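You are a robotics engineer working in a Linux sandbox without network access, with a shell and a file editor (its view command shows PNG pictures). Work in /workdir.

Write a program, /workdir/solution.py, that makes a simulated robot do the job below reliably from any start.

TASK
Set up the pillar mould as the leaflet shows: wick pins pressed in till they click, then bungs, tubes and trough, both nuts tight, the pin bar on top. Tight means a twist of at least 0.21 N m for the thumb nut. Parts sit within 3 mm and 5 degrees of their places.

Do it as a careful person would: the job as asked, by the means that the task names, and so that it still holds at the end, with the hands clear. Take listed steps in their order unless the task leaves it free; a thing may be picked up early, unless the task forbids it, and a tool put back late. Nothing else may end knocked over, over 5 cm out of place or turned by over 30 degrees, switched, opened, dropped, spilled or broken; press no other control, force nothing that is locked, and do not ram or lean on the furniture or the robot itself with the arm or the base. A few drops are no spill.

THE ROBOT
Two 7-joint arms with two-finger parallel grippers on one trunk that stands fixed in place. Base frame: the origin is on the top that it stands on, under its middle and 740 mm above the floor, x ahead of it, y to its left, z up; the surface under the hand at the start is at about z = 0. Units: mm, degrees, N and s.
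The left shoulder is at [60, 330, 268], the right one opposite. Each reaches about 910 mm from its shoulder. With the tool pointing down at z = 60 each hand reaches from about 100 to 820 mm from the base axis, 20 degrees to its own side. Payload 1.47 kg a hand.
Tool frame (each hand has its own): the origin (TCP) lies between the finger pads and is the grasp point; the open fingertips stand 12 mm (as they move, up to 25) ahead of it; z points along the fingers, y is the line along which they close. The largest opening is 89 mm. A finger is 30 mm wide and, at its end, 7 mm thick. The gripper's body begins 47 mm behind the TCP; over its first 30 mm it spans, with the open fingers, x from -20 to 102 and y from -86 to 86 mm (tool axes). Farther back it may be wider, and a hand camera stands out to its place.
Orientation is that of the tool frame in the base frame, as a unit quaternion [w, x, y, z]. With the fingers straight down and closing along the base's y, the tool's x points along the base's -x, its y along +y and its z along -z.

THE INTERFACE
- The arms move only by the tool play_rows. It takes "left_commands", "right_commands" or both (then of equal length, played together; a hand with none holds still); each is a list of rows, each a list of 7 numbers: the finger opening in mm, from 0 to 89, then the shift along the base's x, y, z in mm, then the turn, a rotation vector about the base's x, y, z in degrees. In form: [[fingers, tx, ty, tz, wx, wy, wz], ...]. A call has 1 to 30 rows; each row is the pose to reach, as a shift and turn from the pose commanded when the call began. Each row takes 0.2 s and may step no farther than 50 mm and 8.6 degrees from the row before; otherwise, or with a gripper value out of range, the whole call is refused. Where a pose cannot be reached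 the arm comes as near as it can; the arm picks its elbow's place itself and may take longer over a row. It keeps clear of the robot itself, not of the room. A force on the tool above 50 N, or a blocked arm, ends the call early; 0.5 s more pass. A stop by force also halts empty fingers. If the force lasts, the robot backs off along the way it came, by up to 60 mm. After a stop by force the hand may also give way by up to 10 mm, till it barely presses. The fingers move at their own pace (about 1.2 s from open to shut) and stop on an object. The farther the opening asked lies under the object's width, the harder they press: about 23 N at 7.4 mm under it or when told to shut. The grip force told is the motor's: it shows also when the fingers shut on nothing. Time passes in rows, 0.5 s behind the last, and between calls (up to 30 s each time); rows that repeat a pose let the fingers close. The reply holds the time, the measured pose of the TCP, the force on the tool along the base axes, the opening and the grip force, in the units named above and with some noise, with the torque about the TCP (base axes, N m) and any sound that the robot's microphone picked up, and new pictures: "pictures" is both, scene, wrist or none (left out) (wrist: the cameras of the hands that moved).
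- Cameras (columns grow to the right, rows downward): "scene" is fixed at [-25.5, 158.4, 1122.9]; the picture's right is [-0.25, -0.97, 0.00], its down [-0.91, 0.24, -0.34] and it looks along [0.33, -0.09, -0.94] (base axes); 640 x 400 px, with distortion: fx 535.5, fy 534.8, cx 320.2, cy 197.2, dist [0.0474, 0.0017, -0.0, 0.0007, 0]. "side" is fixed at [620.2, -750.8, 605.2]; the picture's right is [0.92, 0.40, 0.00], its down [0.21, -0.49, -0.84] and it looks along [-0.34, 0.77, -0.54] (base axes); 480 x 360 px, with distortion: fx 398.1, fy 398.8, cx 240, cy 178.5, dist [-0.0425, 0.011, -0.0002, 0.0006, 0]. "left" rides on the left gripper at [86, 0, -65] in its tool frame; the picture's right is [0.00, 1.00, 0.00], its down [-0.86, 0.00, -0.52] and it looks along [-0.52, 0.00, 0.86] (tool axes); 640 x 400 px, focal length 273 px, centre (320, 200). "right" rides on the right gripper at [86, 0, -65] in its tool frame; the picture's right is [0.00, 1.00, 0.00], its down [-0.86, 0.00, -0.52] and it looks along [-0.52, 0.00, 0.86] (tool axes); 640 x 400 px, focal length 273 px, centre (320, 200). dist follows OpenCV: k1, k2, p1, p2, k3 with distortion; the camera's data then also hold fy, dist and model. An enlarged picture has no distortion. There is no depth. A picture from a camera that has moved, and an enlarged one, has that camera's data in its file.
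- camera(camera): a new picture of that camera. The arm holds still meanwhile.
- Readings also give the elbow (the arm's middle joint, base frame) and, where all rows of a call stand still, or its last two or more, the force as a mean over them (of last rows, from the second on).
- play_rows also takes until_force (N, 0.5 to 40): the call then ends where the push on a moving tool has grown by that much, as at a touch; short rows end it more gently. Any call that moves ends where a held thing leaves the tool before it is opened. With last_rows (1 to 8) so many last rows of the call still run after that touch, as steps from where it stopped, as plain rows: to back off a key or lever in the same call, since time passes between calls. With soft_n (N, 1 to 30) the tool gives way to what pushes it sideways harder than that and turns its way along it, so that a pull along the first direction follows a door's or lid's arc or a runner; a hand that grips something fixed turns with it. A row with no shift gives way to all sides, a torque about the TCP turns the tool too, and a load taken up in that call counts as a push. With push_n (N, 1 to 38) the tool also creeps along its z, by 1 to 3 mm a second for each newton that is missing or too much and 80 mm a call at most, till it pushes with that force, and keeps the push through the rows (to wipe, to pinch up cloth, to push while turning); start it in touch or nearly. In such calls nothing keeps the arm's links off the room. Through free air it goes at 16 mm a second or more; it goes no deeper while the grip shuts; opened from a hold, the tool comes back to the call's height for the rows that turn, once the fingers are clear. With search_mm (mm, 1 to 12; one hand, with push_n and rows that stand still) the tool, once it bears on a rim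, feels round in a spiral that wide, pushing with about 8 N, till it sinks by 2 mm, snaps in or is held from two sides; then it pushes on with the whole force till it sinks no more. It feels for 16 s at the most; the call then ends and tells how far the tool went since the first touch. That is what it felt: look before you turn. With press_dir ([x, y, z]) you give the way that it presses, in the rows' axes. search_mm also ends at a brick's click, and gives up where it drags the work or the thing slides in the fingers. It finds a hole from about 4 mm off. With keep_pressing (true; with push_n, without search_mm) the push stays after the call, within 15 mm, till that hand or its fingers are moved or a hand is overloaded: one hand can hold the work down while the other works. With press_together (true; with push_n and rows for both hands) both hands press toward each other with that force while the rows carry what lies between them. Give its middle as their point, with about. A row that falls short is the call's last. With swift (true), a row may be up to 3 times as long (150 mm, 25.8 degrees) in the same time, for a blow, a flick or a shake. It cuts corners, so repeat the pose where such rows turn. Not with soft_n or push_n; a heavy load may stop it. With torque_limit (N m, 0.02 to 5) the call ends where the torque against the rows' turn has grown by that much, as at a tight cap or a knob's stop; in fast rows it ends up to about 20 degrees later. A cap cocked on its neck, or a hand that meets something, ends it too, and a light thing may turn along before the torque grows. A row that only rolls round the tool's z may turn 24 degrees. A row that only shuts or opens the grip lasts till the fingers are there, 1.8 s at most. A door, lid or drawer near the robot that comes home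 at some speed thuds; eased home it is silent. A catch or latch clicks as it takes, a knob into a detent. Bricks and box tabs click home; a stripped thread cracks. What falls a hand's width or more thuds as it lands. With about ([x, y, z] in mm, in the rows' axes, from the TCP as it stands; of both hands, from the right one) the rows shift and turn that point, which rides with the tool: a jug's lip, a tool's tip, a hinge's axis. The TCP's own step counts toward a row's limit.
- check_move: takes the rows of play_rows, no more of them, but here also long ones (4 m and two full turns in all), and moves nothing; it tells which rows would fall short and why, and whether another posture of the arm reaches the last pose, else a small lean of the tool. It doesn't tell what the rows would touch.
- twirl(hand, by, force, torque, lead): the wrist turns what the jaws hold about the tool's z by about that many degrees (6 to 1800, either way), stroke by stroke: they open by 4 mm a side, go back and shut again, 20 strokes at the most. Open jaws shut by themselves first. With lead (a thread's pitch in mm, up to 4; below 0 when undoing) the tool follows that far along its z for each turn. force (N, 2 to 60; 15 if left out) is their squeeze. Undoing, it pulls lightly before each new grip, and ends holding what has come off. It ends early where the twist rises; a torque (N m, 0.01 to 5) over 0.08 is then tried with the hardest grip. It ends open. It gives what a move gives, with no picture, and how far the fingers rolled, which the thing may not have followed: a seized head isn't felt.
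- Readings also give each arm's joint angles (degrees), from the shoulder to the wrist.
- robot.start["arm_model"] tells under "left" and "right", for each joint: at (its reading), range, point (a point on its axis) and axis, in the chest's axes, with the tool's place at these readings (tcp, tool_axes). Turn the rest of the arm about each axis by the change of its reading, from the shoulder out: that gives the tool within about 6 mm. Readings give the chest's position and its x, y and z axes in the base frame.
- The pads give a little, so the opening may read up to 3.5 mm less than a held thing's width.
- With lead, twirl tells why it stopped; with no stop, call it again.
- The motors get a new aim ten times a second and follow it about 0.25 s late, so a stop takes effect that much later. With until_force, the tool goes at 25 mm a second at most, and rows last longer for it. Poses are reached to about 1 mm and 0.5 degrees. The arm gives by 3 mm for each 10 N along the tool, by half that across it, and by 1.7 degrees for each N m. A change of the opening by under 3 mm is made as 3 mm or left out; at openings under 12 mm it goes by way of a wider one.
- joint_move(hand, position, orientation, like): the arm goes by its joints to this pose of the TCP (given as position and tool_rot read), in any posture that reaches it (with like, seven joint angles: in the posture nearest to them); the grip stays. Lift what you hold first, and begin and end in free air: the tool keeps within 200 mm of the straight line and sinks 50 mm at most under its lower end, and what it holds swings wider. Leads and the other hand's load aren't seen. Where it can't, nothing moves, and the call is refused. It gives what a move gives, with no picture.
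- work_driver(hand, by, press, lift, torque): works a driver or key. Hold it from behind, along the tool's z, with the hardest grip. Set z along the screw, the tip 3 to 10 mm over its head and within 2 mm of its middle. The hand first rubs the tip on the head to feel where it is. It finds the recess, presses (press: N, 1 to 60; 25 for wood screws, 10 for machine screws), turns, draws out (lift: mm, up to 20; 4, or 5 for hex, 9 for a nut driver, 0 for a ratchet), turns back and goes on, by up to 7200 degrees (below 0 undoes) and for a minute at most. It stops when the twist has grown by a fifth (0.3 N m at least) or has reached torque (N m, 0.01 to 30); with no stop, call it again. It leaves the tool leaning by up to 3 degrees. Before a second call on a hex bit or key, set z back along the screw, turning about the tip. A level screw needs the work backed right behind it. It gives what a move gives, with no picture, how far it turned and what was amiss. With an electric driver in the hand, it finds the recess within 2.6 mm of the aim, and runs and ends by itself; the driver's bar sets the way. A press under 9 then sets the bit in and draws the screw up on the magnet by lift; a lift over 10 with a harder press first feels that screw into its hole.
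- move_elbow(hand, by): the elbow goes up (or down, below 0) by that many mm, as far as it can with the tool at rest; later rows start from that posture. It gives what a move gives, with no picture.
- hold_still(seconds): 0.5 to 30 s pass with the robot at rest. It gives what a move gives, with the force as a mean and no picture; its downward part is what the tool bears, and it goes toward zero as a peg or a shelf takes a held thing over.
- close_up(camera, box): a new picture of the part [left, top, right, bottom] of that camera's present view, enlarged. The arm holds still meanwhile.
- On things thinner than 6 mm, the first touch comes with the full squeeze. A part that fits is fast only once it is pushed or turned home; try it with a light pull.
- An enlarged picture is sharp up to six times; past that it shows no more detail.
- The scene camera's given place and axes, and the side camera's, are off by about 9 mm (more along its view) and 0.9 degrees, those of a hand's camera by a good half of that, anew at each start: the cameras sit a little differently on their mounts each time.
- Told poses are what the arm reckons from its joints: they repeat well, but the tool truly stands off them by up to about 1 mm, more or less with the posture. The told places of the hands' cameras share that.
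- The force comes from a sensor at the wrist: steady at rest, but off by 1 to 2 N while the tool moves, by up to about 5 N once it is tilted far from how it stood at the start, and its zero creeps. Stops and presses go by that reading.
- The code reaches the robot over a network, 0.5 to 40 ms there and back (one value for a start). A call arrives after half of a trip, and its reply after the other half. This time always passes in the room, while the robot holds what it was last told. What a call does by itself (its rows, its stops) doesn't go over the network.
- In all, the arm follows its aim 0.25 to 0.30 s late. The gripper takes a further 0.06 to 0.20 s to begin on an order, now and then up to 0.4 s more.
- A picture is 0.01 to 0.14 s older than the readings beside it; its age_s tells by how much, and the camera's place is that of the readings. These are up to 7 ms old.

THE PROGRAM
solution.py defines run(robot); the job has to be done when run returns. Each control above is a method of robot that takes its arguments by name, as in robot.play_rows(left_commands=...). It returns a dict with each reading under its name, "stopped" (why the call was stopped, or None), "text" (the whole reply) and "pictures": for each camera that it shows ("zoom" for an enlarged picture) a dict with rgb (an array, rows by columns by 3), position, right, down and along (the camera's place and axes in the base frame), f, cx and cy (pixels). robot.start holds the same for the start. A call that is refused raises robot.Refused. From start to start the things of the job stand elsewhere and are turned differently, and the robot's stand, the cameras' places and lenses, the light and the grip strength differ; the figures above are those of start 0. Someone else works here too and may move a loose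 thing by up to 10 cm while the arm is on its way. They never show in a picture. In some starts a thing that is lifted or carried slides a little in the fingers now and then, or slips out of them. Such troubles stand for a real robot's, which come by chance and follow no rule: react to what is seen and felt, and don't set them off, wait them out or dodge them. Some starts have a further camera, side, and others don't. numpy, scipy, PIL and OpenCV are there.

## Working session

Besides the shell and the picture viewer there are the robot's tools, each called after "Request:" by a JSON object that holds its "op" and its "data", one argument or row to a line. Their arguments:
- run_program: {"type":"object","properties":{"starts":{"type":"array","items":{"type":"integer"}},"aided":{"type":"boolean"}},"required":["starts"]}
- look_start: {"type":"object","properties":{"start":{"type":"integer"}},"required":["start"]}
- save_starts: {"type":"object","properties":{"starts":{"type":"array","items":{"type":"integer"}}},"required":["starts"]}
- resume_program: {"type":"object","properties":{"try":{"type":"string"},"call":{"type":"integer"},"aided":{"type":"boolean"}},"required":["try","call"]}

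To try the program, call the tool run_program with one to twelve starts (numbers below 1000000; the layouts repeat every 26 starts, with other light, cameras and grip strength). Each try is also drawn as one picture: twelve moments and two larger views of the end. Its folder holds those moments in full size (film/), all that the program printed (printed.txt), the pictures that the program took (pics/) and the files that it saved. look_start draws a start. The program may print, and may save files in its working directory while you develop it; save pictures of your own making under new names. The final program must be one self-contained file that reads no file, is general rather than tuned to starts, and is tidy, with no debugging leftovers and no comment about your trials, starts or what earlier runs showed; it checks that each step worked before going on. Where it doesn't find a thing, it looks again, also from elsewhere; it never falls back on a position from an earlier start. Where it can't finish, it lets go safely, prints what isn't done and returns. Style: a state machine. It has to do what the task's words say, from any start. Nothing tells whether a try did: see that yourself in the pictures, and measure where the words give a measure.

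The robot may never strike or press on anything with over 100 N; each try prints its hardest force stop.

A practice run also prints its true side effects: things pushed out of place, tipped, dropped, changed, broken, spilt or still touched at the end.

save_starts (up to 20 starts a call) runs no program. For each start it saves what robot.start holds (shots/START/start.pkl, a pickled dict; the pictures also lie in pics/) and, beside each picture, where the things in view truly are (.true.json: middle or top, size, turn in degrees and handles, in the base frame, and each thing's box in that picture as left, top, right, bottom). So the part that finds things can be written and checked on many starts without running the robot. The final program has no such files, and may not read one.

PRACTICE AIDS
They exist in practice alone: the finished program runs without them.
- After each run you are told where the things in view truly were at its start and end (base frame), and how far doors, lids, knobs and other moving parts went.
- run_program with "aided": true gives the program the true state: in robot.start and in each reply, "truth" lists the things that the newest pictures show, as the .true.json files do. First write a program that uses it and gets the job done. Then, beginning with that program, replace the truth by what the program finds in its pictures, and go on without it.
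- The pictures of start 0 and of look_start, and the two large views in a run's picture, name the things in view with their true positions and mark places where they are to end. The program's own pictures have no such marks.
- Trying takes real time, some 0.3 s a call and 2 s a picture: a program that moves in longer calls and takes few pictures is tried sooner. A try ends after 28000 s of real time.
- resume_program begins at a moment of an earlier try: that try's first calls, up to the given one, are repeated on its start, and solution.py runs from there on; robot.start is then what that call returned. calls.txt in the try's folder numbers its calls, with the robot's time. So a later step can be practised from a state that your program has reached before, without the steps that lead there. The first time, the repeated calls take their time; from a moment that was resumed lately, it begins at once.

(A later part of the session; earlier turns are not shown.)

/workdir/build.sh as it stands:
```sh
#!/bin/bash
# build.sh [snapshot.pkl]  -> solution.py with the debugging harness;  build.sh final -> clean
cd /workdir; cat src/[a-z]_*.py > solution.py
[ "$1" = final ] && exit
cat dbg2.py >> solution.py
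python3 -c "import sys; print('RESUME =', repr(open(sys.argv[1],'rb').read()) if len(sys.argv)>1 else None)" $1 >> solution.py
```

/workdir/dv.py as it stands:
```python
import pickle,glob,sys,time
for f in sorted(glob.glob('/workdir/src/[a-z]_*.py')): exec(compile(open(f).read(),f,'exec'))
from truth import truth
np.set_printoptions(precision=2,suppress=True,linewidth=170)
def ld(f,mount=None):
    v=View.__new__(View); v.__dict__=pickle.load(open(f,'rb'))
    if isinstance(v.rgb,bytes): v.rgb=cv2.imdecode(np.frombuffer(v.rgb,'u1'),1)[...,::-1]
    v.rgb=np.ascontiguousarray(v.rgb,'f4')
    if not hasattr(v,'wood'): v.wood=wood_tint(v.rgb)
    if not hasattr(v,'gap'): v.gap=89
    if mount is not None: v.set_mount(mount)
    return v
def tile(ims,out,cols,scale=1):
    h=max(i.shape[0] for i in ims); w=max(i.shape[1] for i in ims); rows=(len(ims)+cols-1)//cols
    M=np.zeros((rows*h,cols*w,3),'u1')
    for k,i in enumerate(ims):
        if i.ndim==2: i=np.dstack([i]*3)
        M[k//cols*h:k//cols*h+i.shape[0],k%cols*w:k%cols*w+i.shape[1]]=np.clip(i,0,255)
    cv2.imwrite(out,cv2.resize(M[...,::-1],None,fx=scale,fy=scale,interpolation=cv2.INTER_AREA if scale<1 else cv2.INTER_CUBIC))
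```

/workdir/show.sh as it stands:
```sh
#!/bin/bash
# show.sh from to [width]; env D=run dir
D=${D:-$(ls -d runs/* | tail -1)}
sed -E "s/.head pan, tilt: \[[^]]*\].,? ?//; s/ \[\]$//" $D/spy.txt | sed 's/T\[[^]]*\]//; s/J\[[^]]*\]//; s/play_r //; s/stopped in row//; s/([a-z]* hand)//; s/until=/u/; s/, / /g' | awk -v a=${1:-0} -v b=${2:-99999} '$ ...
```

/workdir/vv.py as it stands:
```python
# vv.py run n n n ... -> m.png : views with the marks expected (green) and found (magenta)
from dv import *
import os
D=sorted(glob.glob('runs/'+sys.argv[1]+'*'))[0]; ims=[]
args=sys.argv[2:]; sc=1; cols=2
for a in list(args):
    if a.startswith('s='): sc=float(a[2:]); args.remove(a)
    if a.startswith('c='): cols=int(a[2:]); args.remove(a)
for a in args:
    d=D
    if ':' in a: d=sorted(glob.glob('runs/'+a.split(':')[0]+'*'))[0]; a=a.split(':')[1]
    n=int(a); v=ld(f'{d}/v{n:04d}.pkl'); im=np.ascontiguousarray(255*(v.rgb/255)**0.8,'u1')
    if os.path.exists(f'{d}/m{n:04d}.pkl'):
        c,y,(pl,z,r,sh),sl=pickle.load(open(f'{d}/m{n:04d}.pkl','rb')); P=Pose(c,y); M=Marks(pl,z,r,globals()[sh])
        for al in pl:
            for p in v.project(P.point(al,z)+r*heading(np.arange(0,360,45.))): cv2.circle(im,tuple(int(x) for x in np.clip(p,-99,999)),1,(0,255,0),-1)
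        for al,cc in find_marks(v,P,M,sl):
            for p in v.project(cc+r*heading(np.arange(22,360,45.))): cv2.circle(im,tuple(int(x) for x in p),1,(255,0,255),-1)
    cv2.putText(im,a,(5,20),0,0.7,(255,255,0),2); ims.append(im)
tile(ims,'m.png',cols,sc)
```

```bash
cd /workdir; D=runs/051_start94 ./show.sh 298 325 190;  D=runs/051_start94 ./show.sh 612 636 190; grep -h -c reseat runs/0[45]*/spy.txt | tr '\n' ' '
```

```text
298 l u3 t463.3 [92.9 664.6 33.8] F[-0.1 0.0 -0.2]  g42.0 
299 l t464.8 [92.8 664.8 34.6] F[-0.4 0.0 2.1]  g20.4 
   # > grasp -> lift
   # marks 300 r2.25 0:0.8,0.0
301 l t466.0 [92.5 664.2 64.1] F[0.1 -0.1 -0.2]  g20.4 
302 l t467.8 [92.4 664.3 284.8] F[-0.1 0.6 -0.5]  g20.4 
   # hold [-0.2  0.8 34.6] 90.00
   # > lift -> carry
303 l t468.7 [152.9 658.9 285.0] F[0.1 -0.1 0.0]  g20.4 
304 joint_ l t471.8 [283.9 57.3 284.8] F[0.2 0.1 -0.1]  g20.4 
305 hold_s r secon=0.5 t472.8 [190.2 -687.4 380.2] F[0.5 -0.3 0.2]  g88.8 
306 l u4.0 t477.2 [284.3 57.3 190.2] F[-0.1 0.2 0.1]  g20.4 
   # marks 307 r2.25 0:-0.1,0.0
   # marks 308 r5.3 -100:0.5,0.3 -50:0.5,0.4
   # > carry -> feed
309 l t478.0 [284.1 57.4 189.9] F[0.0 0.1 0.1]  g20.4 
310 l u4.0 t478.7 [284.4 57.1 186.6] F[0.0 -0.1 -0.2]  g20.4 
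311 l u2 t482.4 [284.5 57.3 146.3] F[-0.2 -0.2 -0.4]  g25.9  ['heard: pop' ' 16 : TOUCH']
   # > feed -> let_go
312 l t483.8 [284.5 57.3 146.2] F[-0.1 0.0 0.0]  g42.4 
313 l t484.9 [284.9 57.2 190.8] F[0.0 -0.3 0.4]  g42.4 
   # marks 314 r17 0:-0.1,-0.4
315 l t486.1 [284.2 57.6 285.3] F[0.3 0.1 0.2]  g42.4 
   # > let_go -> choose
   # PLAN bung -100.0 left (92.8 664.5 0 0.0) lean 0.0 yaw 270 120 room 14.0 spot None real 686 Plan end 0
   # > choose -> reseat
316 l t487.4 [284.2 57.6 285.2] F[0.0 0.1 -0.4]  g34.4 
317 l u4.0 t492.2 [284.4 57.4 185.1] F[0.2 0.2 -0.1]  g34.4 
318 l u3 t497.5 [284.1 56.8 115.1] F[-0.1 0.0 0.1]  g34.4 
319 l t499.3 [284.1 56.8 115.0] F[0.0 0.0 -0.1]  g4.0 
320 l u2.5 t500.5 [284.0 56.9 116.1] F[0.3 -0.4 0.7]  g4.0  [' 4 : TOUCH']
321 l t501.3 [284.3 56.5 116.1] F[-0.4 0.5 4.6]  g4.0 
   # NOTE reseat -100.0 let_go
   # > reseat -> let_go
322 l t503.0 [284.3 56.6 116.1] F[0.1 -0.1 -0.1]  g24.0 
323 l t504.4 [283.9 57.7 190.0] F[0.1 -0.2 0.0]  g24.0 
324 l t505.5 [283.8 57.6 284.4] F[0.1 0.0 -0.4]  g24.0 
   # > let_go -> choose
   # PLAN bung -50.0 left (273.7 508.9 0 0.0) lean 0.0 yaw 180 120 room 12.4 spot None real 702 Plan end 0
   # > choose -> approach
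325 joint_ l t508.3 [273.7 509.2 284.9] F[0.4 -0.1 -0.1]  g24.0 
612 hold_s r secon=0.5 t963.2 [284.6 155.2 284.6] F[0.4 -0.2 -0.2]  g31.6 
613 r u4.0 t965.3 [284.3 155.4 248.0] F[0.5 0.0 -0.5]  g31.6 
   # marks 614 r14 0:0.2,-0.3
   # marks 615 r17 -50:-0.0,1.7 0:0.1,0.9
   # > carry -> feed
616 r t966.1 [284.1 156.9 247.7] F[0.3 -0.2 -0.1]  g31.6 
617 r u6 t971.5 [284.5 157.1 130.5] F[0.3 -0.1 -0.1]  g31.6 
618 r u6 t975.1 [284.9 157.7 108.5] F[0.1 -0.3 0.8]  g31.6  ['heard: pop' ' 14 : TOUCH']
   # > feed -> let_go
619 r t976.5 [283.9 157.1 108.2] F[0.0 -0.2 0.2]  g47.5 
620 r t978.0 [283.9 157.0 190.3] F[0.5 0.0 0.3]  g47.5 
   # marks 621 r14 0:-0.2,0.3
622 r t979.2 [284.1 156.6 284.6] F[0.3 0.1 -0.1]  g47.5 
   # > let_go -> choose
   # PLAN tube 0.0 right (213.0 -153.7 0 0.0) lean 0.0 yaw 240 240 room 14.0 spot None real 1296 Plan end 0
   # > choose -> reseat
623 joint_ r t982.8 [190.0 -687.2 380.2] F[0.5 -0.2 0.1]  g47.5 
624 hold_s r secon=0.5 t983.8 [190.5 -687.1 380.1] F[0.6 0.0 0.1]  g47.5 
625 joint_ l t986.5 [284.1 157.2 285.2] F[0.4 -0.5 0.3]  g48.4 
626 hold_s r secon=0.5 t987.5 [190.6 -687.0 380.2] F[0.5 0.2 0.3]  g47.5 
627 l t988.8 [284.2 157.4 285.1] F[0.3 -0.3 0.1]  g34.4 
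628 l u4.0 t993.4 [283.7 157.4 185.5] F[0.3 -0.4 0.2]  g34.4 
629 l u3 t997.3 [283.9 157.2 134.8] F[0.3 -0.2 0.4]  g34.4 
630 l t999.1 [284.2 157.5 134.8] F[0.5 -0.5 0.0]  g4.0 
631 l u2.5 t1000.2 [284.1 157.4 136.1] F[0.1 -0.5 0.9]  g4.0  [' 3 : TOUCH']
632 l t1001.0 [284.5 157.0 136.0] F[-0.4 0.0 4.1]  g4.0 
   # NOTE reseat 0.0 let_go
   # > reseat -> let_go
633 l t1003.0 [284.4 157.0 136.1] F[0.2 -0.4 0.0]  g24.0 
634 l t1004.1 [283.7 157.4 189.8] F[0.1 -0.4 0.3]  g24.0 
635 l t1005.2 [283.9 157.7 284.6] F[0.3 -0.8 0.1]  g24.0 
   # > let_go -> choose
   # PLAN tube -50.0 right (241.5 -218.5 0 0.0) lean 0.0 yaw 210 240 room 14.0 spot None real 1323 Plan end 0
   # > choose -> approach
636 joint_ l t1009.0 [221.7 674.2 379.9] F[0.6 -0.2 0.0]  g24.0 
0 0 0 0 0 0 3 0 0 0 0 0 0 0 0 0 0 0 0 0 0 0 0 15 0 18 3 6 0 3 
```

```bash
cd /workdir; for d in runs/04[0-9]* runs/05*; do ./brief.sh $(basename $d) | grep -E "reseat|==" | cut -c1-200; done
```

```text
== 040_start59
== 041_start64
== 042_start0
== 043_start0
== 044_start0
== 045_start59
== 046_start54
285: pin 0 l (109 -22) lean35 {reseat 0.0 hunt} {locate pin [305, 308, 311] 403,259,14/90 343,308,15/90} {pt 314 0.7} {pt 315 0.0} {pt 318 1.0} {pt 319 0.0} {pt 322 0.0} {pt 323 0.0}
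== 047_start1
== 047_start2
== 047_start4
== 048_start28
== 048_start39
== 048_start47
== 049_start70
== 049_start71
== 049_start72
== 049_start73
== 050_start19
== 051_start100
== 051_start101
== 051_start102
== 051_start81
== 051_start85
== 051_start86
932: bar 0 l (383 381) POP@938 T167.6 {reseat 0.0 press} ppp SNAP@942
945: pin 0 l (298 37) T167.7 {reseat 50.0 let_go}
955: pin 50 l (302 86) T168.0 {reseat 100.0 let_go}
965: pin 100 l (306 136) POP@973 T168.4 {reseat -100.0 press} ppp SNAP@977
980: pin -100 r (291 -63) POP@985 T167.6 {reseat -50.0 press} ppp SNAP@989 END real 2607
== 051_start88
== 051_start90
880: bung 0 l (400 370) T115.7 {reseat 0.0 let_go}
1462: bar 0 r (428 -63) T152.2 {reseat 50.0 let_go}
1475: pin 50 l (324 42) T151.3 {reseat 100.0 let_go}
1485: pin 100 l (324 92) T152.3 {reseat -100.0 let_go}
1498: pin -100 r (322 -108) T151.8 {reseat -50.0 let_go}
1508: pin -50 r (323 -58) {reseat 0.0 press} ppppp SNAP@1519 END real 4108
== 051_start92
1024: bung 50 l (534 376) T116.0 {reseat 50.0 let_go}
== 051_start94
315: bung -100 l (93 664) T116.1 {reseat -100.0 let_go}
622: tube 0 r (213 -154) T136.1 {reseat 0.0 let_go}
== 051_start95
== 051_start97
199: pin 0 l (270 207) lean-15 {reseat 0.0 press} ppp SNAP@211
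```

```bash
cd /workdir; cat mkmulti.sh; ls -t runs/04[2-6]*/solution.py | while read f; do echo "=== $f"; sed -n '/^def until/,$p' $f | tail -n +6 | head -60; done | head -120
```

```text
#!/bin/bash
# mkmulti.sh snapshots.pkl < body : like mkexp, with the snapshot chosen by the clock
./build.sh $1; cat until.txt >> solution.py; tee last_exp.txt >> solution.py; cat >> solution.py <<'F'
def run(robot):
    S=_p.loads(RESUME); job=Job(Spy(robot)); restore(job,S[min(S,key=lambda c:abs(c-robot.start['clock']))]); exp(job); log('END real %.0f'%(_t.time()-job.robot.t0))
F
=== runs/046_start54/solution.py
def exp(job):
    R=job.room; state=job.choose
    R.loose=[R.settled(t,np.zeros(3)) if t.kind is PIN and isinstance(t,Fallen) else t for t in R.loose]
    job.count=lambda *a: None
    plans=job.plans
    def lumps_first():
        R.loose.sort(key=lambda t: (t.kind not in BORES, not getattr(t,'sure',False), t.kind is not PIN)); return plans()
    job.plans=lumps_first
    leads=job.leads; job.leads=lambda k,p: islice(leads(k,p),1)
    while state and state!=job.approach and state!=job.look_again and not (state==job.choose and _t.time()-job.robot.t0>1200):
        try: state=state()
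        except Slipped: state=job.recover
        except Stuck as e: log('NOTE stuck',e); break
    log('NOTE left', [(t.kind.name,t.middle().round()) for t in R.loose if isinstance(t,Fallen)])
def run(robot):
    S=_p.loads(RESUME); job=Job(Spy(robot)); restore(job,S[min(S,key=lambda c:abs(c-robot.start['clock']))]); exp(job); log('END real %.0f'%(_t.time()-job.robot.t0))
=== runs/045_start59/solution.py
def exp(job):
    R=job.room; state=job.choose
    R.loose=[R.settled(t,np.zeros(3)) if t.kind is PIN and isinstance(t,Fallen) else t for t in R.loose]
    job.count=lambda *a: None
    plans=job.plans
    def lumps_first():
        R.loose.sort(key=lambda t: (t.kind not in BORES, not getattr(t,'sure',False), t.kind is not PIN)); return plans()
    job.plans=lumps_first
    leads=job.leads; job.leads=lambda k,p: islice(leads(k,p),1)
    while state and state!=job.approach and state!=job.look_again and not (state==job.choose and _t.time()-job.robot.t0>1200):
        try: state=state()
        except Slipped: state=job.recover
        except Stuck as e: log('NOTE stuck',e); break
    log('NOTE left', [(t.kind.name,t.middle().round()) for t in R.loose if isinstance(t,Fallen)])
def run(robot):
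    S=_p.loads(RESUME); job=Job(Spy(robot)); restore(job,S[min(S,key=lambda c:abs(c-robot.start['clock']))]); exp(job); log('END real %.0f'%(_t.time()-job.robot.t0))
=== runs/044_start0/solution.py
def exp(job):
    R=job.room; hand=job.left; job.parked={job.right}
    mid=np.array([394.7,597.9,2.]); pyaw=37.3
    for op,pre in [(3,0),(0,2.5),(3,2.5),(2,1.2),(0,0),(3,0),(3,1.2),(0,4),(2,0),(3,1.2),(0,2.5),(3,0)]:
        yaw=pyaw if abs(wrap(pyaw-hand.azimuth(mid)-180))<90 else pyaw+180
        tool=attitude(yaw)
        if hand.aim[2]>100: job.travel(hand,at(mid,CARRY_HEIGHT),tool); hand.grip(24); hand.move(at(mid,70))
        hand.move(at(mid,45)); hand.feel(at(mid,32)); hand.feel(at(mid,22),force=3,step=2)
        if pre: hand.move(hand.aim-pre*UP)
        hand.grip(op); g=hand.gap; z=hand.place[2]
        hand.move(hand.aim+25*UP,step=10); hand.move(hand.aim+100*UP); hand.move(hand.aim-100*UP)
        log('NOTE variant',op,pre,'gap',g,hand.gap,'z',z); ok=hand.gap>3.4
        if ok:
            hand.look(hand.place+tool@[67,0,23],20); hand.feel(at(hand.aim,22),force=2.5,step=2)
        hand.grip(24); hand.move(at(hand.aim,70))
        if not ok:
            pin=locate(PIN,job.view_round(mid,101),mid,45,1.0)[0]; mid,pyaw=pin.middle(),pin.yaw; log('NOTE',mid,pyaw)
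def run(robot):
    job=Job(Spy(robot)); restore(job,_p.loads(RESUME)); exp(job)
=== runs/043_start0/solution.py
def exp(job):
    R=job.room; state=job.survey
    while state!=job.carry and state!=job.set_down: state=state()
    hand=job.hand
    spot=Pose(np.array([400.,600,0]))
    yaw=hand.azimuth(spot.centre)+180; tool=attitude(yaw,job.plan.lean-45)
    held=tool@job.hold.centre
    place=spot.centre+60*unit(at(held,0))-held
    job.travel(hand,at(place,CARRY_HEIGHT),tool); hand.feel(place+20*UP); hand.feel(place-5*UP,force=2,step=2); hand.grip(30); hand.move(at(hand.aim,CARRY_HEIGHT))
    pin=R.settled(job.examine(PIN,spot.centre),np.zeros(3)); log('NOTE pin',pin.middle(),pin.yaw)
    yaw=pin.yaw if abs(wrap(pin.yaw-yaw))<90 else pin.yaw+180
    tool=attitude(yaw); mid=pin.middle()
    job.travel(hand,at(mid,CARRY_HEIGHT),tool); hand.grip(24); hand.move(at(mid,70))
    for op,pre in [(3,0),(0,2.5),(3,2.5),(2,1.2),(0,0),(3,0),(3,1.2),(0,4),(2,0),(3,1.2),(0,2.5),(3,0)]:
        r=job.robot.camera(camera=hand.name)
        t=min((t for t in r['truth'] if 'pin' in t['name'] and 'bar' not in t['name']),key=lambda t:apart(t['centre'],mid)) if isinstance(r['truth'],list) else None
        log('NOTE',t); 
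        if t: mid=np.array(t['centre'])
        hand.move(at(mid,45)); hand.feel(at(mid,32)); hand.feel(at(mid,22),force=3,step=2)
        if pre: hand.move(hand.aim-pre*UP)
        hand.grip(op); g=hand.gap; z=hand.place[2]
        hand.move(hand.aim+25*UP,step=10); hand.move(hand.aim+100*UP); hand.move(hand.aim-100*UP)
        log('NOTE variant',op,pre,'gap',g,hand.gap,'z',z)
        if hand.gap>3.4: hand.feel(at(hand.aim,22),force=2.5,step=2)
        hand.grip(24); hand.move(at(hand.aim,70))
def run(robot):
    job=Job(Spy(robot)); exp(job); log('END real %.0f'%(_t.time()-job.robot.t0))
=== runs/042_start0/solution.py
def exp(job):
    R=job.room; state=job.survey
    while state!=job.carry and state!=job.set_down: state=state()
    hand=job.hand
    spot=next(s for s in job.planner.spots(Thing(hand.shoulder+380*heading(0),0,BUNG),85) if 250<apart(s.centre,hand.shoulder)<520)
    yaw=hand.azimuth(spot.centre)+180; tool=attitude(yaw,job.plan.lean-45)
    held=tool@job.hold.centre
    place=spot.centre+60*unit(at(held,0))-held
    job.travel(hand,at(place,CARRY_HEIGHT),tool); hand.feel(place+20*UP); hand.feel(place-5*UP,force=2,step=2); hand.grip(30); hand.move(at(hand.aim,CARRY_HEIGHT))
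    pin=R.settled(job.examine(PIN,spot.centre),np.zeros(3)); log('NOTE pin',pin.middle(),pin.yaw)
    yaw=pin.yaw if abs(wrap(pin.yaw-yaw))<90 else pin.yaw+180
    tool=attitude(yaw); mid=pin.middle()
    job.travel(hand,at(mid,CARRY_HEIGHT),tool); hand.grip(24); hand.move(at(mid,70))
    for op,pre in [(3,0),(0,2.5),(3,2.5),(2,1.2),(0,0),(3,0),(3,1.2),(0,4),(2,0),(3,1.2),(0,2.5),(3,0)]:
        r=job.robot.camera(camera=hand.name)
        t=min((t for t in r['truth'] if 'pin' in t['name'] and 'bar' not in t['name']),key=lambda t:apart(t['centre'],mid)) if isinstance(r['truth'],list) else None
        log('NOTE',t); 
        if t: mid=np.array(t['centre'])
        hand.move(at(mid,45)); hand.feel(at(mid,32)); hand.feel(at(mid,22),force=3,step=2)
        if pre: hand.move(hand.aim-pre*UP)
        hand.grip(op); g=hand.gap; z=hand.place[2]
        hand.move(hand.aim+25*UP,step=10); hand.move(hand.aim+100*UP); hand.move(hand.aim-100*UP)
        log('NOTE variant',op,pre,'gap',g,hand.gap,'z',z)
        if hand.gap>3.4: hand.feel(at(hand.aim,22),force=2.5,step=2)
        hand.grip(24); hand.move(at(hand.aim,70))
def run(robot):
    job=Job(Spy(robot)); exp(job); log('END real %.0f'%(_t.time()-job.robot.t0))
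```

```bash
cd /workdir; D=runs/051_start86 ./show.sh 915 992 170; ./brief.sh 051_start86 | grep -n OVERLOAD | cut -c1-250
```

```text
915 l t1841.2 [382.5 380.5 59.8] F[0.0 -0.6 -0.7]  g18.0 
916 l t1842.9 [382.5 380.4 285.0] F[0.0 -0.7 -0.8]  g18.0 
   # hold [ 0.2  0.2 29.7] 359.98
   # > lift -> carry
917 joint_ l t1846.4 [407.7 28.2 284.8] F[-0.1 -0.6 -0.5]  g18.0 
918 hold_s r secon=0.5 t1847.4 [189.7 -687.0 380.0] F[0.7 -1.2 0.0]  g42.5 
   # marks 919 r3.4 -50:0.1,0.2 0:0.0,-0.1 50:-0.1,-0.5
   # marks 920 r11.6 -50:-0.6,0.1 0:-0.7,0.1 50:-0.7,-0.0
   # > carry -> feed
921 l t1848.6 [298.1 37.0 284.5] F[-0.1 -0.6 -0.4]  g18.0 
922 l u4.0 t1853.4 [298.6 36.2 183.6] F[0.0 -0.7 -0.3]  g18.0 
923 l t1854.1 [298.8 35.9 183.7] F[-0.1 -0.7 -0.2]  g18.0 
924 l u2.5 t1856.7 [298.9 36.3 166.5] F[-0.2 -0.5 -0.6]  g18.0  ['heard: pop pop' ' 10 : TOUCH']
925 l t1857.6 [298.2 36.6 184.7] F[0.0 -0.7 -0.7]  g18.0 
   # marks 926 r3.4 -50:-0.0,-0.2 0:-0.1,-0.3 50:-0.1,0.2
927 l t1858.5 [297.9 36.3 184.2] F[-0.1 -0.6 -0.4]  g18.0 
928 l u2.5 t1862.7 [299.0 36.4 151.7] F[-0.3 -0.3 0.8]  g18.0  [' 18 : TOUCH']
   # > feed -> let_go
929 l t1864.1 [299.0 36.4 151.7] F[-0.1 -0.5 0.1]  g27.7 
930 l t1865.0 [298.5 37.2 189.7] F[-0.1 -0.7 0.1]  g27.7 
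   # marks 931 r3.4 -50:0.1,-0.3 0:0.4,-0.3 50:1.0,-0.5
932 l t1866.2 [298.8 36.9 284.9] F[0.0 -0.6 -0.2]  g27.7 
   # > let_go -> choose
   # PLAN bar 0.0 left (382.8 380.9 0 266.1) lean 0.0 yaw 266 86 room 14.0 spot None real 2477 Plan end 0
   # > choose -> reseat
933 joint_ l t1867.7 [299.0 36.0 284.7] F[-0.1 -0.6 0.1]  g27.7 
934 hold_s r secon=0.5 t1868.7 [189.7 -687.0 380.0] F[0.7 -1.1 -0.1]  g42.5 
935 l t1869.8 [298.9 36.0 284.7] F[0.0 -0.6 0.2]  g33.5 
936 l u4.0 t1874.3 [298.3 36.1 184.5] F[-0.1 -0.6 0.1]  g33.5 
937 l u3 t1876.3 [298.5 36.3 166.3] F[-0.2 -0.7 0.1]  g33.5 
938 l t1878.0 [298.5 36.3 166.4] F[0.0 -0.7 0.3]  g3.2  ['heard: pop']
939 l u2.5 t1879.1 [298.5 36.3 167.6] F[0.0 -0.7 0.4]  g3.2  [' 3 : TOUCH']
   # NOTE reseat 0.0 press
   # > reseat -> press
940 l push_=7 press=[0 0 -1] t1880.5 [299.7 35.4 167.4] F[0.2 -0.9 6.5]  g3.2 
941 l push_=12 press=[0 0 -1] t1881.8 [299.2 35.4 167.4] F[0.3 -1.3 11.0]  g3.2 
942 l push_=15 press=[0 0 -1] t1883.2 [298.4 35.9 166.6] F[-1.3 -0.4 13.7]  g3.2  ['heard: snap']
   # > press -> let_go
943 l t1884.9 [298.4 36.0 166.7] F[0.0 -0.7 0.3]  g24.1 
944 l t1885.8 [296.5 38.4 181.7] F[0.0 -0.4 0.1]  g24.1 
945 l t1887.0 [296.2 38.5 284.6] F[0.0 -0.5 0.0]  g24.1 
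   # > let_go -> choose
   # PLAN pin 0.0 left (298.2 36.7 12 85.6) lean 0.0 yaw 116 116 room 14.0 spot None real 2504 Plan end 0
   # > choose -> reseat
946 l t1887.9 [301.5 86.8 284.4] F[0.0 -0.6 0.3]  g24.1 
947 l t1889.3 [301.7 85.7 284.6] F[-0.1 -0.7 0.4]  g33.8 
948 l u4.0 t1893.8 [302.3 86.5 185.3] F[0.1 -0.8 0.3]  g33.8 
949 l u3 t1895.8 [302.3 86.3 166.5] F[0.2 -0.6 0.3]  g33.8 
950 l t1897.5 [302.3 86.3 166.5] F[-0.1 -0.8 0.3]  g3.2 
951 l u2.5 t1898.6 [302.2 86.4 167.7] F[0.0 -0.4 0.8]  g3.2  [' 3 : TOUCH']
952 l t1899.4 [302.4 86.2 167.7] F[0.0 -0.5 2.7]  g3.2 
   # NOTE reseat 50.0 let_go
   # > reseat -> let_go
953 l t1900.7 [302.0 86.6 166.3] F[0.0 -0.6 0.3]  g24.1 
954 l t1901.7 [301.7 87.2 190.4] F[0.1 -0.5 0.0]  g24.1 
955 l t1902.8 [301.8 86.6 284.6] F[0.0 -0.8 0.1]  g24.1 
   # > let_go -> choose
   # PLAN pin 50.0 left (302.1 86.5 12 85.6) lean 0.0 yaw 116 116 room 14.0 spot None real 2520 Plan end 0
   # > choose -> reseat
956 l t1903.8 [305.5 135.9 284.5] F[-0.1 -0.7 0.3]  g24.1 
957 l t1904.9 [305.6 135.9 284.3] F[-0.1 -0.8 0.4]  g33.8 
958 l u4.0 t1909.4 [306.1 136.3 184.3] F[-0.1 -0.8 0.6]  g33.8 
959 l u3 t1911.4 [306.3 136.3 166.9] F[0.0 -0.6 0.4]  g33.8 
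960 l t1912.9 [306.3 136.3 166.7] F[0.0 -0.7 0.5]  g2.9 
961 l u2.5 t1914.2 [306.4 136.3 168.0] F[-0.1 -0.8 1.2]  g2.9  [' 4 : TOUCH']
962 l t1915.0 [306.6 136.1 168.0] F[0.0 -0.6 2.8]  g2.9 
   # NOTE reseat 100.0 let_go
   # > reseat -> let_go
963 l t1916.3 [306.2 136.3 166.4] F[0.1 -0.7 0.3]  g24.1 
964 l t1917.3 [305.8 137.0 189.7] F[-0.1 -0.7 0.5]  g24.1 
965 l t1918.4 [306.0 136.2 284.8] F[0.3 -0.7 0.6]  g24.1 
   # > let_go -> choose
   # PLAN pin 100.0 left (305.9 136.4 12 85.6) lean 0.0 yaw 116 116 room 14.0 spot None real 2537 Plan end 0
   # > choose -> reseat
966 joint_ l t1920.8 [350.4 574.9 380.2] F[-0.2 -0.9 0.2]  g24.1 
967 hold_s r secon=0.5 t1921.8 [189.8 -687.0 380.0] F[0.9 -1.0 0.1]  g42.5 
968 joint_ r t1924.8 [289.5 -62.6 285.5] F[1.2 -1.0 0.2]  g42.5 
969 hold_s r secon=0.5 t1925.9 [290.4 -62.6 285.4] F[1.2 -1.0 0.2]  g42.5 
970 r t1927.2 [290.4 -62.6 285.4] F[1.2 -1.1 0.2]  g34.6 
971 r u4.0 t1931.7 [290.4 -62.9 184.7] F[1.1 -0.8 0.4]  g34.6 
972 r u3 t1933.7 [290.5 -62.9 166.8] F[1.1 -0.6 0.2]  g34.6 
973 r t1935.4 [290.5 -62.9 166.7] F[1.2 -0.8 0.3]  g3.6  ['heard: pop']
974 r u2.5 t1936.7 [291.0 -62.7 168.4] F[0.6 -1.2 2.6]  g3.2  [' 4 : TOUCH']
   # NOTE reseat -100.0 press
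   # > reseat -> press
975 r push_=7 press=[0 0 -1] t1938.1 [291.2 -62.4 168.3] F[0.6 -1.3 7.3]  g3.2 
976 r push_=12 press=[0 0 -1] t1939.4 [290.8 -61.4 168.0] F[0.6 -1.1 12.1]  g3.2 
977 r push_=15 press=[0 0 -1] t1940.8 [290.8 -63.1 167.1] F[2.2 -2.0 13.6]  g3.2  ['heard: snap']
   # > press -> let_go
978 r t1942.5 [290.9 -63.2 167.1] F[0.8 -0.6 0.1]  g24.1 
979 r t1943.5 [288.2 -65.4 182.0] F[0.9 -0.6 -0.2]  g24.1 
980 r t1944.6 [288.2 -65.7 284.5] F[0.8 -0.8 -0.3]  g24.1 
   # > let_go -> choose
   # PLAN pin -100.0 right (290.6 -63.0 12 85.6) lean 0.0 yaw 236 236 room 14.0 spot None real 2574 Plan end 0
   # > choose -> reseat
981 r t1945.7 [294.6 -13.0 284.5] F[1.0 -0.8 0.0]  g24.1 
982 r t1947.0 [294.7 -13.1 284.7] F[1.0 -0.8 0.0]  g33.8 
983 r u4.0 t1951.6 [294.8 -13.3 184.7] F[1.0 -0.8 0.3]  g33.8 
984 r u3 t1953.5 [294.2 -13.3 166.3] F[1.2 -0.9 0.3]  g33.8 
985 r t1955.2 [294.3 -13.4 166.2] F[1.3 -0.8 0.4]  g3.6  ['heard: pop']
986 r u2.5 t1956.3 [294.2 -13.4 167.6] F[1.3 -0.6 1.1]  g3.6  [' 2 : TOUCH']
   # NOTE reseat -50.0 press
   # > reseat -> press
987 r push_=7 press=[0 0 -1] t1957.6 [294.9 -12.4 167.2] F[0.9 -0.7 6.8]  g3.6 
988 r push_=12 press=[0 0 -1] t1958.9 [294.3 -13.0 167.3] F[1.3 -0.4 13.0]  g3.6 
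989 r push_=15 press=[0 0 -1] t1960.3 [294.2 -13.7 166.4] F[2.0 -0.9 14.4]  g3.6  ['heard: snap']
   # > press -> let_go
990 r t1962.0 [294.3 -13.7 166.5] F[1.1 -0.6 0.0]  g24.1 
991 r t1963.0 [292.2 -16.9 180.7] F[0.8 -0.9 -0.2]  g24.1 
992 r t1964.1 [291.1 -17.0 285.6] F[1.1 -0.7 0.3]  g24.1 
   # > let_go -> choose
   # > choose -> None
14:427: bung 50 l (321 285) OVERLOAD@437 T154.9 POP@449 SNAP, THUD@450
```

```bash
cd /workdir; for d in runs/03[5-9]* runs/04[0-1]* runs/04[7-9]* runs/05*; do [ -f $d/spy.txt ] || continue; s=$(grep -o "heard: [^']*" $d/spy.txt | grep -o snap | wc -l); p=$(grep -o "heard: [^']*" $d/spy.txt | grep -o pop | wc -l); echo "$(basename $d) snaps $s pops $p net $((s-p)) | $(tail -1 $d/printed.txt | cut -c1-60)"; done; echo; grep -h "heard" runs/*/spy.txt | awk '{print $2}' | sort | uniq -c; grep -h -o "heard: [^']*" runs/*/spy.txt | sort | uniq -c | sort -rn | head -30
```

```text
035_start30 snaps 12 pops 16 net -4 | 
036_start27 snaps 6 pops 1 net 5 | 
036_start28 snaps 0 pops 0 net 0 | 
036_start30 snaps 6 pops 1 net 5 | 
036_start32 snaps 5 pops 0 net 5 | Refused: it found no way there; nothing moved
036_start37 snaps 0 pops 0 net 0 | 
036_start39 snaps 8 pops 3 net 5 | 
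036_start41 snaps 2 pops 0 net 2 | 
036_start44 snaps 5 pops 0 net 5 | 
037_start55 snaps 0 pops 0 net 0 | Refused: row 1 steps farther than a row can; nothing moved
037_start57 snaps 0 pops 0 net 0 | 
037_start58 snaps 0 pops 0 net 0 | 
037_start60 snaps 0 pops 0 net 0 | 
037_start62 snaps 0 pops 0 net 0 | Refused: row 1 steps farther than a row can; nothing moved
038_start28 snaps 7 pops 2 net 5 | Not done: trough at +0, nut at -160, nut at +160, bar at +0
038_start30 snaps 8 pops 4 net 4 | Not done: trough at +0, nut at -160, nut at +160, bar at +0
038_start32 snaps 9 pops 5 net 4 | The mould is set up.
038_start37 snaps 8 pops 4 net 4 | Not done: bung at +100, tube at -100, tube at -50, tube at +
038_start39 snaps 0 pops 0 net 0 | Not done: pin at -100, pin at -50, pin at +0, pin at +50, pi
038_start41 snaps 7 pops 2 net 5 | Not done: nut at -160, nut at +160, bar at +0
038_start47 snaps 5 pops 3 net 2 | Not done: bung at +0, bung at +50, bung at +100, tube at -10
038_start51 snaps 6 pops 1 net 5 | Not done: nut at -160, nut at +160, bar at +0
039_start53 snaps 0 pops 0 net 0 | 
039_start54 snaps 0 pops 0 net 0 | 
039_start59 snaps 0 pops 0 net 0 | 
039_start62 snaps 0 pops 0 net 0 | <run_path>.Stuck: the arm met something on its way
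039_start64 snaps 0 pops 0 net 0 | 
039_start66 snaps 0 pops 0 net 0 | 
040_start59 snaps 0 pops 0 net 0 | The pin slipped out of the fingers.
041_start64 snaps 1 pops 0 net 1 | 
047_start1 snaps 0 pops 0 net 0 | 
047_start2 snaps 0 pops 0 net 0 | 
047_start4 snaps 0 pops 0 net 0 | 
048_start28 snaps 7 pops 2 net 5 | The mould is set up.
048_start39 snaps 5 pops 0 net 5 | The mould is set up.
048_start47 snaps 4 pops 0 net 4 | Not done: pin at +0, bung at -100, bung at -50, bung at +0, 
049_start70 snaps 1 pops 0 net 1 | Not done: pin at -50, pin at +0, pin at +50, pin at +100, bu
049_start71 snaps 6 pops 1 net 5 | Not done: tube at -100, trough at +0, nut at -160, nut at +1
049_start72 snaps 5 pops 0 net 5 | Not done: bar at +0
049_start73 snaps 6 pops 1 net 5 | Not done: nut at +160, bar at +0
050_start19 snaps 0 pops 0 net 0 | 
051_start100 snaps 6 pops 1 net 5 | The mould is set up.
051_start101 snaps 6 pops 1 net 5 | The mould is set up.
051_start102 snaps 10 pops 5 net 5 | The mould is set up.
051_start81 snaps 4 pops 0 net 4 | Not done: pin at +0, bung at -100, bung at -50, bung at +0, 
051_start85 snaps 6 pops 1 net 5 | The mould is set up.
051_start86 snaps 9 pops 6 net 3 | The mould is set up.
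051_start88 snaps 3 pops 0 net 3 | Not done: pin at +0, pin at +50, bung at -100, bung at -50, 
051_start90 snaps 14 pops 13 net 1 | Not done: bar at +0
051_start92 snaps 5 pops 1 net 4 | The mould is set up.
051_start94 snaps 9 pops 6 net 3 | Not done: trough at +0, nut at -160, nut at +160, bar at +0
051_start95 snaps 5 pops 0 net 5 | The mould is set up.
051_start97 snaps 5 pops 0 net 5 | Not done: nut at +160, bar at +0

     10 joint_
    541 play_r
      1 twirl
    255 heard: snap
    152 heard: thud
    101 heard: pop
     23 heard: snap, thud
      8 heard: thud, thud
      6 heard: pop, pop
      3 heard: snap, snap
      1 heard: thud, thud, thud, thud
      1 heard: snap, snap, snap
      1 heard: pop, pop, pop, pop
      1 heard: pop, pop, pop
```

```bash
cd /workdir; D=runs/051_start86 ./show.sh 427 452 230; D=runs/051_start97 ./show.sh 640 668 200
```

```text
   # search bung 427 (321.2 285.0 0 0.0)
   # > approach -> choose
   # PLAN bung 50.0 left (321.2 285.0 0 -360.0) lean 0.0 yaw 150 116 room 14.0 spot None real 903 Plan end 0
   # > choose -> approach
428 l t693.7 [321.0 285.2 284.9] F[0.2 0.0 0.6]  g42.1 
429 l t694.7 [320.9 285.2 285.0] F[0.1 0.1 0.3]  g42.1 
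   # search bung 430 (321.2 285.0 0 0.0)
   # > approach -> grasp
432 l u4.0 t701.3 [321.1 285.0 137.9] F[0.2 0.2 0.6]  g42.1 
433 l u4.0 t704.8 [321.3 284.8 64.8] F[0.3 0.1 0.4]  g42.1 
   # marks 434 r2.25 0:-5.6,0.9
435 l u4.0 t705.8 [315.3 285.7 64.5] F[0.1 0.1 0.6]  g42.1 
436 l u3 t708.6 [315.9 285.6 34.1] F[0.3 0.1 0.5]  g42.1 
437 l t710.0 [316.0 285.6 35.1] F[0.2 0.1 0.6]  g21.2  [' 2 : the force on the tool passed its limit at 50 N (the readings are from after the stop); the commanded pose is now the measured one']
   # > grasp -> lift
   # marks 438 r2.25 0:-0.4,-0.1
439 l t711.1 [315.8 286.0 64.7] F[0.3 0.1 0.2]  g21.2 
440 l t712.9 [315.5 285.9 285.6] F[0.4 0.4 0.0]  g21.2 
   # hold [-0.8  0.3 35.1] -149.98
   # > lift -> carry
441 l t713.6 [346.0 280.7 285.9] F[0.2 0.1 0.5]  g21.2 
442 joint_ l t715.2 [302.2 85.9 285.5] F[0.3 0.0 0.4]  g20.9 
443 hold_s r secon=0.5 t716.3 [189.9 -687.0 380.0] F[-0.4 -0.8 -0.6]  g88.9 
444 l u4.0 t720.6 [301.9 86.0 190.2] F[0.4 0.2 0.4]  g20.9 
   # marks 445 r2.25 0:0.5,-0.8
   # marks 446 r5.3 50:0.2,-0.1 100:0.2,-0.2
   # > carry -> feed
447 l t721.5 [301.7 86.1 190.2] F[0.3 0.2 0.4]  g20.9 
448 l u4.0 t722.2 [302.0 86.1 186.8] F[0.3 0.2 0.5]  g20.9 
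449 l u2 t725.4 [301.9 85.9 154.9] F[0.3 0.3 0.2]  g26.6  ['heard: pop' ' 13 : TOUCH']
   # > feed -> let_go
450 l t726.8 [301.9 85.9 154.8] F[0.1 0.3 0.4]  g41.8  ['heard: snap thud']
451 l t727.7 [302.0 86.4 189.8] F[0.2 0.2 0.1]  g41.8 
   # marks 452 r17 0:0.2,0.2
640 r u4.0 t1182.3 [221.5 -538.8 136.5] F[0.3 0.2 0.2]  g46.4 
641 r u4.0 t1185.6 [221.1 -538.9 67.3] F[0.4 0.4 0.3]  g46.4 
   # marks 642 r3.7 0:-1.4,0.2
643 r u4.0 t1186.4 [220.1 -538.6 67.3] F[0.2 0.2 0.3]  g46.4 
644 r u3 t1189.0 [220.3 -539.0 37.1] F[0.2 0.3 0.3]  g46.4 
645 r t1190.5 [220.4 -539.0 37.1] F[0.4 0.3 0.2]  g28.5 
   # > grasp -> lift
   # marks 646 r3.7 0:-0.1,0.1
647 r t1191.7 [219.8 -538.6 67.5] F[0.3 0.4 -0.8]  g28.5 
648 r t1193.4 [220.4 -538.9 284.7] F[0.3 0.5 -0.9]  g28.5 
   # hold [-0.4 -0.  37.1] 225.03
   # > lift -> carry
649 r t1194.2 [238.8 -563.1 285.1] F[0.1 0.2 -0.9]  g28.5 
650 joint_ r t1197.0 [319.1 74.7 284.7] F[0.2 0.4 -0.8]  g28.5 
651 hold_s r secon=0.5 t1198.0 [318.8 73.7 284.6] F[0.4 0.3 -0.8]  g28.5 
652 r u4.0 t1202.4 [319.5 73.7 190.1] F[0.2 0.4 -0.8]  g28.5 
   # marks 653 r3.7 0:-0.1,-0.1
   # marks 654 r11.6 NONE
   # search base 655 NONE
   # marks 655 r11.6 NONE
   # > carry -> feed
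656 r u4.0 t1204.6 [319.6 74.0 169.0] F[0.1 0.4 -0.6]  g28.5 
657 r u3 t1206.3 [319.1 74.3 162.9] F[-0.2 0.3 0.6]  g28.1  [' 6 : TOUCH']
   # > feed -> tighten
658 r t1207.6 [319.1 74.3 162.8] F[0.4 0.5 0.2]  g42.2 
659 r t1208.4 [319.5 74.5 158.7] F[0.3 0.3 0.1]  g42.2 
660 twirl r by=720 force=15 torqu=0.3 lead=1.5 t1230.5 [318.7 82.4 159.4] F[0.2 0.5 0.2]  g0.0  ['heard: thud' 'fingers rolled: 160.0' 'strokes: 2' 'stopped: the grip shut on nothing']
661 twirl r by=720 force=15 torqu=0.3 lead=1.5 t1232.5 [318.7 82.4 159.4] F[0.2 0.6 0.3]  g0.0  ['fingers rolled: 0.0' 'strokes: 0' 'stopped: the jaws are shut and hold nothing']
662 twirl r by=720 force=15 torqu=0.3 lead=1.5 t1234.6 [318.7 82.4 159.4] F[0.2 0.6 0.4]  g0.0  ['fingers rolled: 0.0' 'strokes: 0' 'stopped: the jaws are shut and hold nothing']
663 twirl r by=720 force=15 torqu=0.3 lead=1.5 t1236.6 [318.7 82.4 159.4] F[0.2 0.6 0.3]  g0.0  ['fingers rolled: 0.0' 'strokes: 0' 'stopped: the jaws are shut and hold nothing']
664 twirl r by=720 force=15 torqu=0.3 lead=1.5 t1238.7 [318.7 82.4 159.4] F[0.2 0.5 0.3]  g0.0  ['fingers rolled: 0.0' 'strokes: 0' 'stopped: the jaws are shut and hold nothing']
665 twirl r by=720 force=15 torqu=0.3 lead=1.5 t1240.7 [318.7 82.4 159.4] F[0.2 0.5 0.2]  g0.0  ['fingers rolled: 0.0' 'strokes: 0' 'stopped: the jaws are shut and hold nothing']
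666 twirl r by=720 force=15 torqu=0.3 lead=1.5 t1242.7 [318.7 82.4 159.4] F[0.1 0.6 0.2]  g0.0  ['fingers rolled: 0.0' 'strokes: 0' 'stopped: the jaws are shut and hold nothing']
667 twirl r by=720 force=15 torqu=0.3 lead=1.5 t1244.8 [318.7 82.4 159.4] F[0.2 0.6 0.2]  g0.0  ['fingers rolled: 0.0' 'strokes: 0' 'stopped: the jaws are shut and hold nothing']
668 twirl r by=720 force=15 torqu=0.3 lead=1.5 t1246.8 [318.7 82.4 159.4] F[0.0 0.6 0.3]  g0.0  ['fingers rolled: 0.0' 'strokes: 0' 'stopped: the jaws are shut and hold nothing']
```

```bash
cd /workdir; for d in runs/038* runs/04[89]* runs/051*; do ./brief.sh $(basename $d) | grep -E ": nut|==" | cut -c1-200; done | grep -B1 nut | grep -v '^--'
```

```text
== 038_start32
643: nut -160 r (86 -21) lean15 RELAY THUD@660 LEFT@660 {SLIP nut [140.9 -21.6 266.2]}
661: nut 160 l (100 158) lean-15 RELAY T37.8
691: nut 160 l (168 101) [approach->choose]
697: nut 160 l (168 101) T154.6 w157 w154 w151 w154!
== 048_start28
587: nut -160 r (414 -273) T155.4 w156 w153 w150 w153!
622: nut 160 r (98 -231) lean30 RELAY T39.2
647: nut 160 l (182 -107) [approach->choose]
654: nut 160 l (182 -105) {slid} T43.7
683: nut 160 l (182 -106) {slid} T42.0
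711: nut 160 l (182 -106) T154.6 w155 w152 w151 w153!
== 048_start39
596: nut -160 r (356 -238) T155.7 w156 w154 w150 w153!
630: nut 160 r (247 -248) lean-15 RELAY THUD@646 LEFT@646 {locate nut [661, 664, 667] 336,-291,12/0}
667: nut 160 r (336 -290) T155.0 w157 w154 w150 w154!
== 049_start72
1069: nut -160 r (121 26) T162.5 w157 w155 w153 w153!
1105: nut 160 r (202 -412) lean-15 RELAY THUD@1120 LEFT@1120 {locate nut [1141, 1145, 1149] 240,-387,15/91}
1149: nut 160 r (238 -399) lean-30 RELAY T30.9 {locate nut [1185, 1188, 1191] 292,-422,15/93}
1191: nut 160 r (284 -431) lean35 RELAY T26.3 {locate nut [1224, 1227, 1230] 415,-401,12/0}
1230: nut 160 r (416 -401) nomark@1249 nomark@1250 nomark@1250 T163.8 T163.3 w157 w154 w151 w153! END real 3080
== 049_start73
940: nut -160 r (402 -260) {inject} THUD@958 {locate nut [973, 976, 979] 375,-213,12/0}
979: nut -160 r (375 -214) T154.5 w159 w158 w156 w156!
1010: nut 160 r (211 -279) lean-15 RELAY no-nut@1015 {locate nut [1034, 1038, 1042] 210,-280,12/0}
1042: nut 160 r (210 -280) lean-15 RELAY no-nut@1048 {locate nut [1067, 1071, 1075] 210,-280,12/0}
1075: nut 160 r (210 -280) lean-15 RELAY no-nut@1081 {locate nut [1100, 1104, 1108] 210,-281,12/0}
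1108: nut 160 r (210 -281) lean-15 RELAY no-nut@1114 {locate nut [1133, 1137, 1141] 210,-281,12/0}
1141: nut 160 r (210 -281) lean-15 RELAY no-nut@1147 {locate nut [1166, 1170, 1174] 210,-280,12/0}
1174: nut 160 r (210 -280) lean-15 RELAY no-nut@1180 {locate nut [1199, 1203, 1207] 210,-280,12/0}
1207: nut 160 r (210 -280) lean-15 RELAY no-nut@1213 {locate nut [1232, 1236, 1240] 210,-280,12/0}
1240: nut 160 r (210 -280) lean-15 RELAY no-nut@1246 {locate nut [1265, 1269, 1273] 210,-280,12/0}
1273: nut 160 r (210 -280) lean-15 RELAY no-nut@1279 {locate nut [1298, 1302, 1306] 210,-280,12/0}
1306: nut 160 r (210 -280) lean-15 RELAY no-nut@1312 {locate nut [1331, 1335, 1339] 210,-281,12/0}
1339: nut 160 r (210 -281) lean-15 RELAY no-nut@1345 {locate nut [1364, 1368, 1372] 210,-281,12/0}
1372: nut 160 r (210 -280) lean-15 RELAY no-nut@1378 {locate nut [1397, 1401, 1405] 210,-281,12/0}
1405: nut 160 r (210 -280) lean-15 RELAY no-nut@1411 {locate nut [1430, 1434, 1438] 210,-280,12/0}
1438: nut 160 r (210 -280) lean-15 RELAY no-nut@1444 {locate nut [1463, 1467, 1471] 210,-280,12/0} END real 2727
== 051_start100
575: nut -160 r (379 -330) T161.8 w157 w154 w152 w152!
607: nut 160 r (196 -409) lean15 RELAY T37.6
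632: nut 160 r (263 -477) nomark@651 no-base@652 nomark@652 T163.5 w156 w153 w150 w154!
== 051_start101
662: nut -160 r (388 -227) T155.5 w158 w156 w153 w153!
696: nut 160 r (420 -314) nomark@715 no-base@716 nomark@716 T161.5 w158 w155 w154 w154!
== 051_start102
963: nut -160 r (356 -154) T155.2 w156 w154 w150 w153!
997: nut 160 l (128 144) lean-15 RELAY T37.9
1025: nut 160 l (163 101) [approach->choose]
1031: nut 160 l (164 103) T162.3 w156 w152 w150 w153!
== 051_start85
731: nut -160 r (410 -435) T162.5 w157 w155 w153 w153!
764: nut 160 r (248 -226) lean15 RELAY T37.9
789: nut 160 r (230 -135) nomark@810 no-base@811 nomark@811 T163.7 T163.7 T163.0 w157 w154 w150 w153!
== 051_start86
810: nut -160 r (278 -292) T154.7 w156 w154 w151 w154!
846: nut 160 r (492 -168) lean-15 RELAY T37.4
868: nut 160 r (493 -179) nomark@887 no-base@888 nomark@888 T155.0 w159 w156 w154 w153!
== 051_start90
1188: nut -160 r (422 -298) T154.6 w157 w154 w151 w154!
1220: nut 160 r (266 -344) lean-15 RELAY T37.2
1246: nut 160 r (307 -383) [approach->choose]
1252: nut 160 r (304 -384) nomark@1271 no-base@1272 nomark@1272 T154.4 w157 w154 w150 w153!
== 051_start92
1293: nut -160 r (290 -225) T161.2 w157 w155 w153 w153!
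1330: nut 160 r (283 -288) nomark@1351 nomark@1352 nomark@1352 T155.3 w157 w154 w153 w154!
== 051_start95
686: nut -160 l (91 111) nomark@707 nomark@708 nomark@708 T161.1 w158 w155 w153!
718: nut 160 r (325 -42) lean-15 RELAY {locate nut [737, 740, 743] 327,-42,12/0}
743: nut 160 r (327 -42) lean-15 RELAY T38.0
765: nut 160 l (324 -59) T162.3 w156 w154 w152 w153!
== 051_start97
601: nut -160 r (570 -374) T155.4 w157 w154 w152 w154!
633: nut 160 r (222 -539) nomark@654 no-base@655 nomark@655 T162.9 w159 THUD@660 w159 w159 w159 w159 w159 w159 w159 w159 w159 w159 w159 END real 1657
```

```bash
cd /workdir; python3 vv.py 051_start97 653 654 655 c=2 s=1; D=runs/051_start97 ./show.sh 600 636 200 | grep -E "marks|twirl|PLAN|TOUCH"; grep -h mount runs/051_start97/spy.txt
```

```text
   # marks 600 r11.6 -100:-0.8,-0.5 -50:-0.4,-0.2 0:-0.0,-0.0 50:0.3,0.2
   # PLAN nut -160.0 right (569.5 -374.0 0 0.0) lean 0.0 yaw 135 198 room 14.0 spot None real 1213 Plan end 0
   # marks 609 r3.7 0:0.4,-0.9
   # marks 613 r3.7 0:0.0,0.0
   # marks 619 r3.7 0:0.1,0.0
   # marks 620 r11.6 -100:-0.8,-0.0 -50:-0.4,0.1
623 r u3 t1000.1 [338.4 -246.3 155.4] F[0.3 0.4 0.5]  g29.3  [' 9 : TOUCH']
626 twirl r by=720 force=15 torqu=0.3 lead=1.5 t1044.8 [338.1 -246.3 157.1] F[0.4 0.4 0.0]  g44.5  ['fingers rolled: 720.0' 'strokes: 5']
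627 twirl r by=720 force=15 torqu=0.3 lead=1.5 t1095.8 [338.0 -246.4 154.2] F[0.2 0.4 0.0]  g44.5  ['fingers rolled: 720.0' 'strokes: 5']
628 twirl r by=720 force=15 torqu=0.3 lead=1.5 t1146.9 [339.1 -246.2 152.3] F[0.2 0.3 0.3]  g44.1  ['fingers rolled: 720.0' 'strokes: 5']
630 twirl r by=720 force=15 torqu=0.3 lead=1.5 t1168.6 [339.0 -246.3 153.6] F[0.4 0.4 0.1]  g42.6  ['fingers rolled: 1.0' 'strokes: 2' 'stopped: the twist at the wrist rose to the torque asked for']
   # marks 632 r3.7 0:0.2,-0.3
   # PLAN nut 160.0 right (221.5 -539.0 0 0.0) lean 0.0 yaw 135 243 room 14.0 spot None real 1572 Plan end 0
   # mount [-4.2 -1.9 -0.8  0.1 -0.4  0.4] (330.0 -86.2 0 93.2) 514.0
   # mount [-4.1 -5.6  6.1  0.1  0.4  0.1] (330.1 -86.6 0 93.1) 522.0
```

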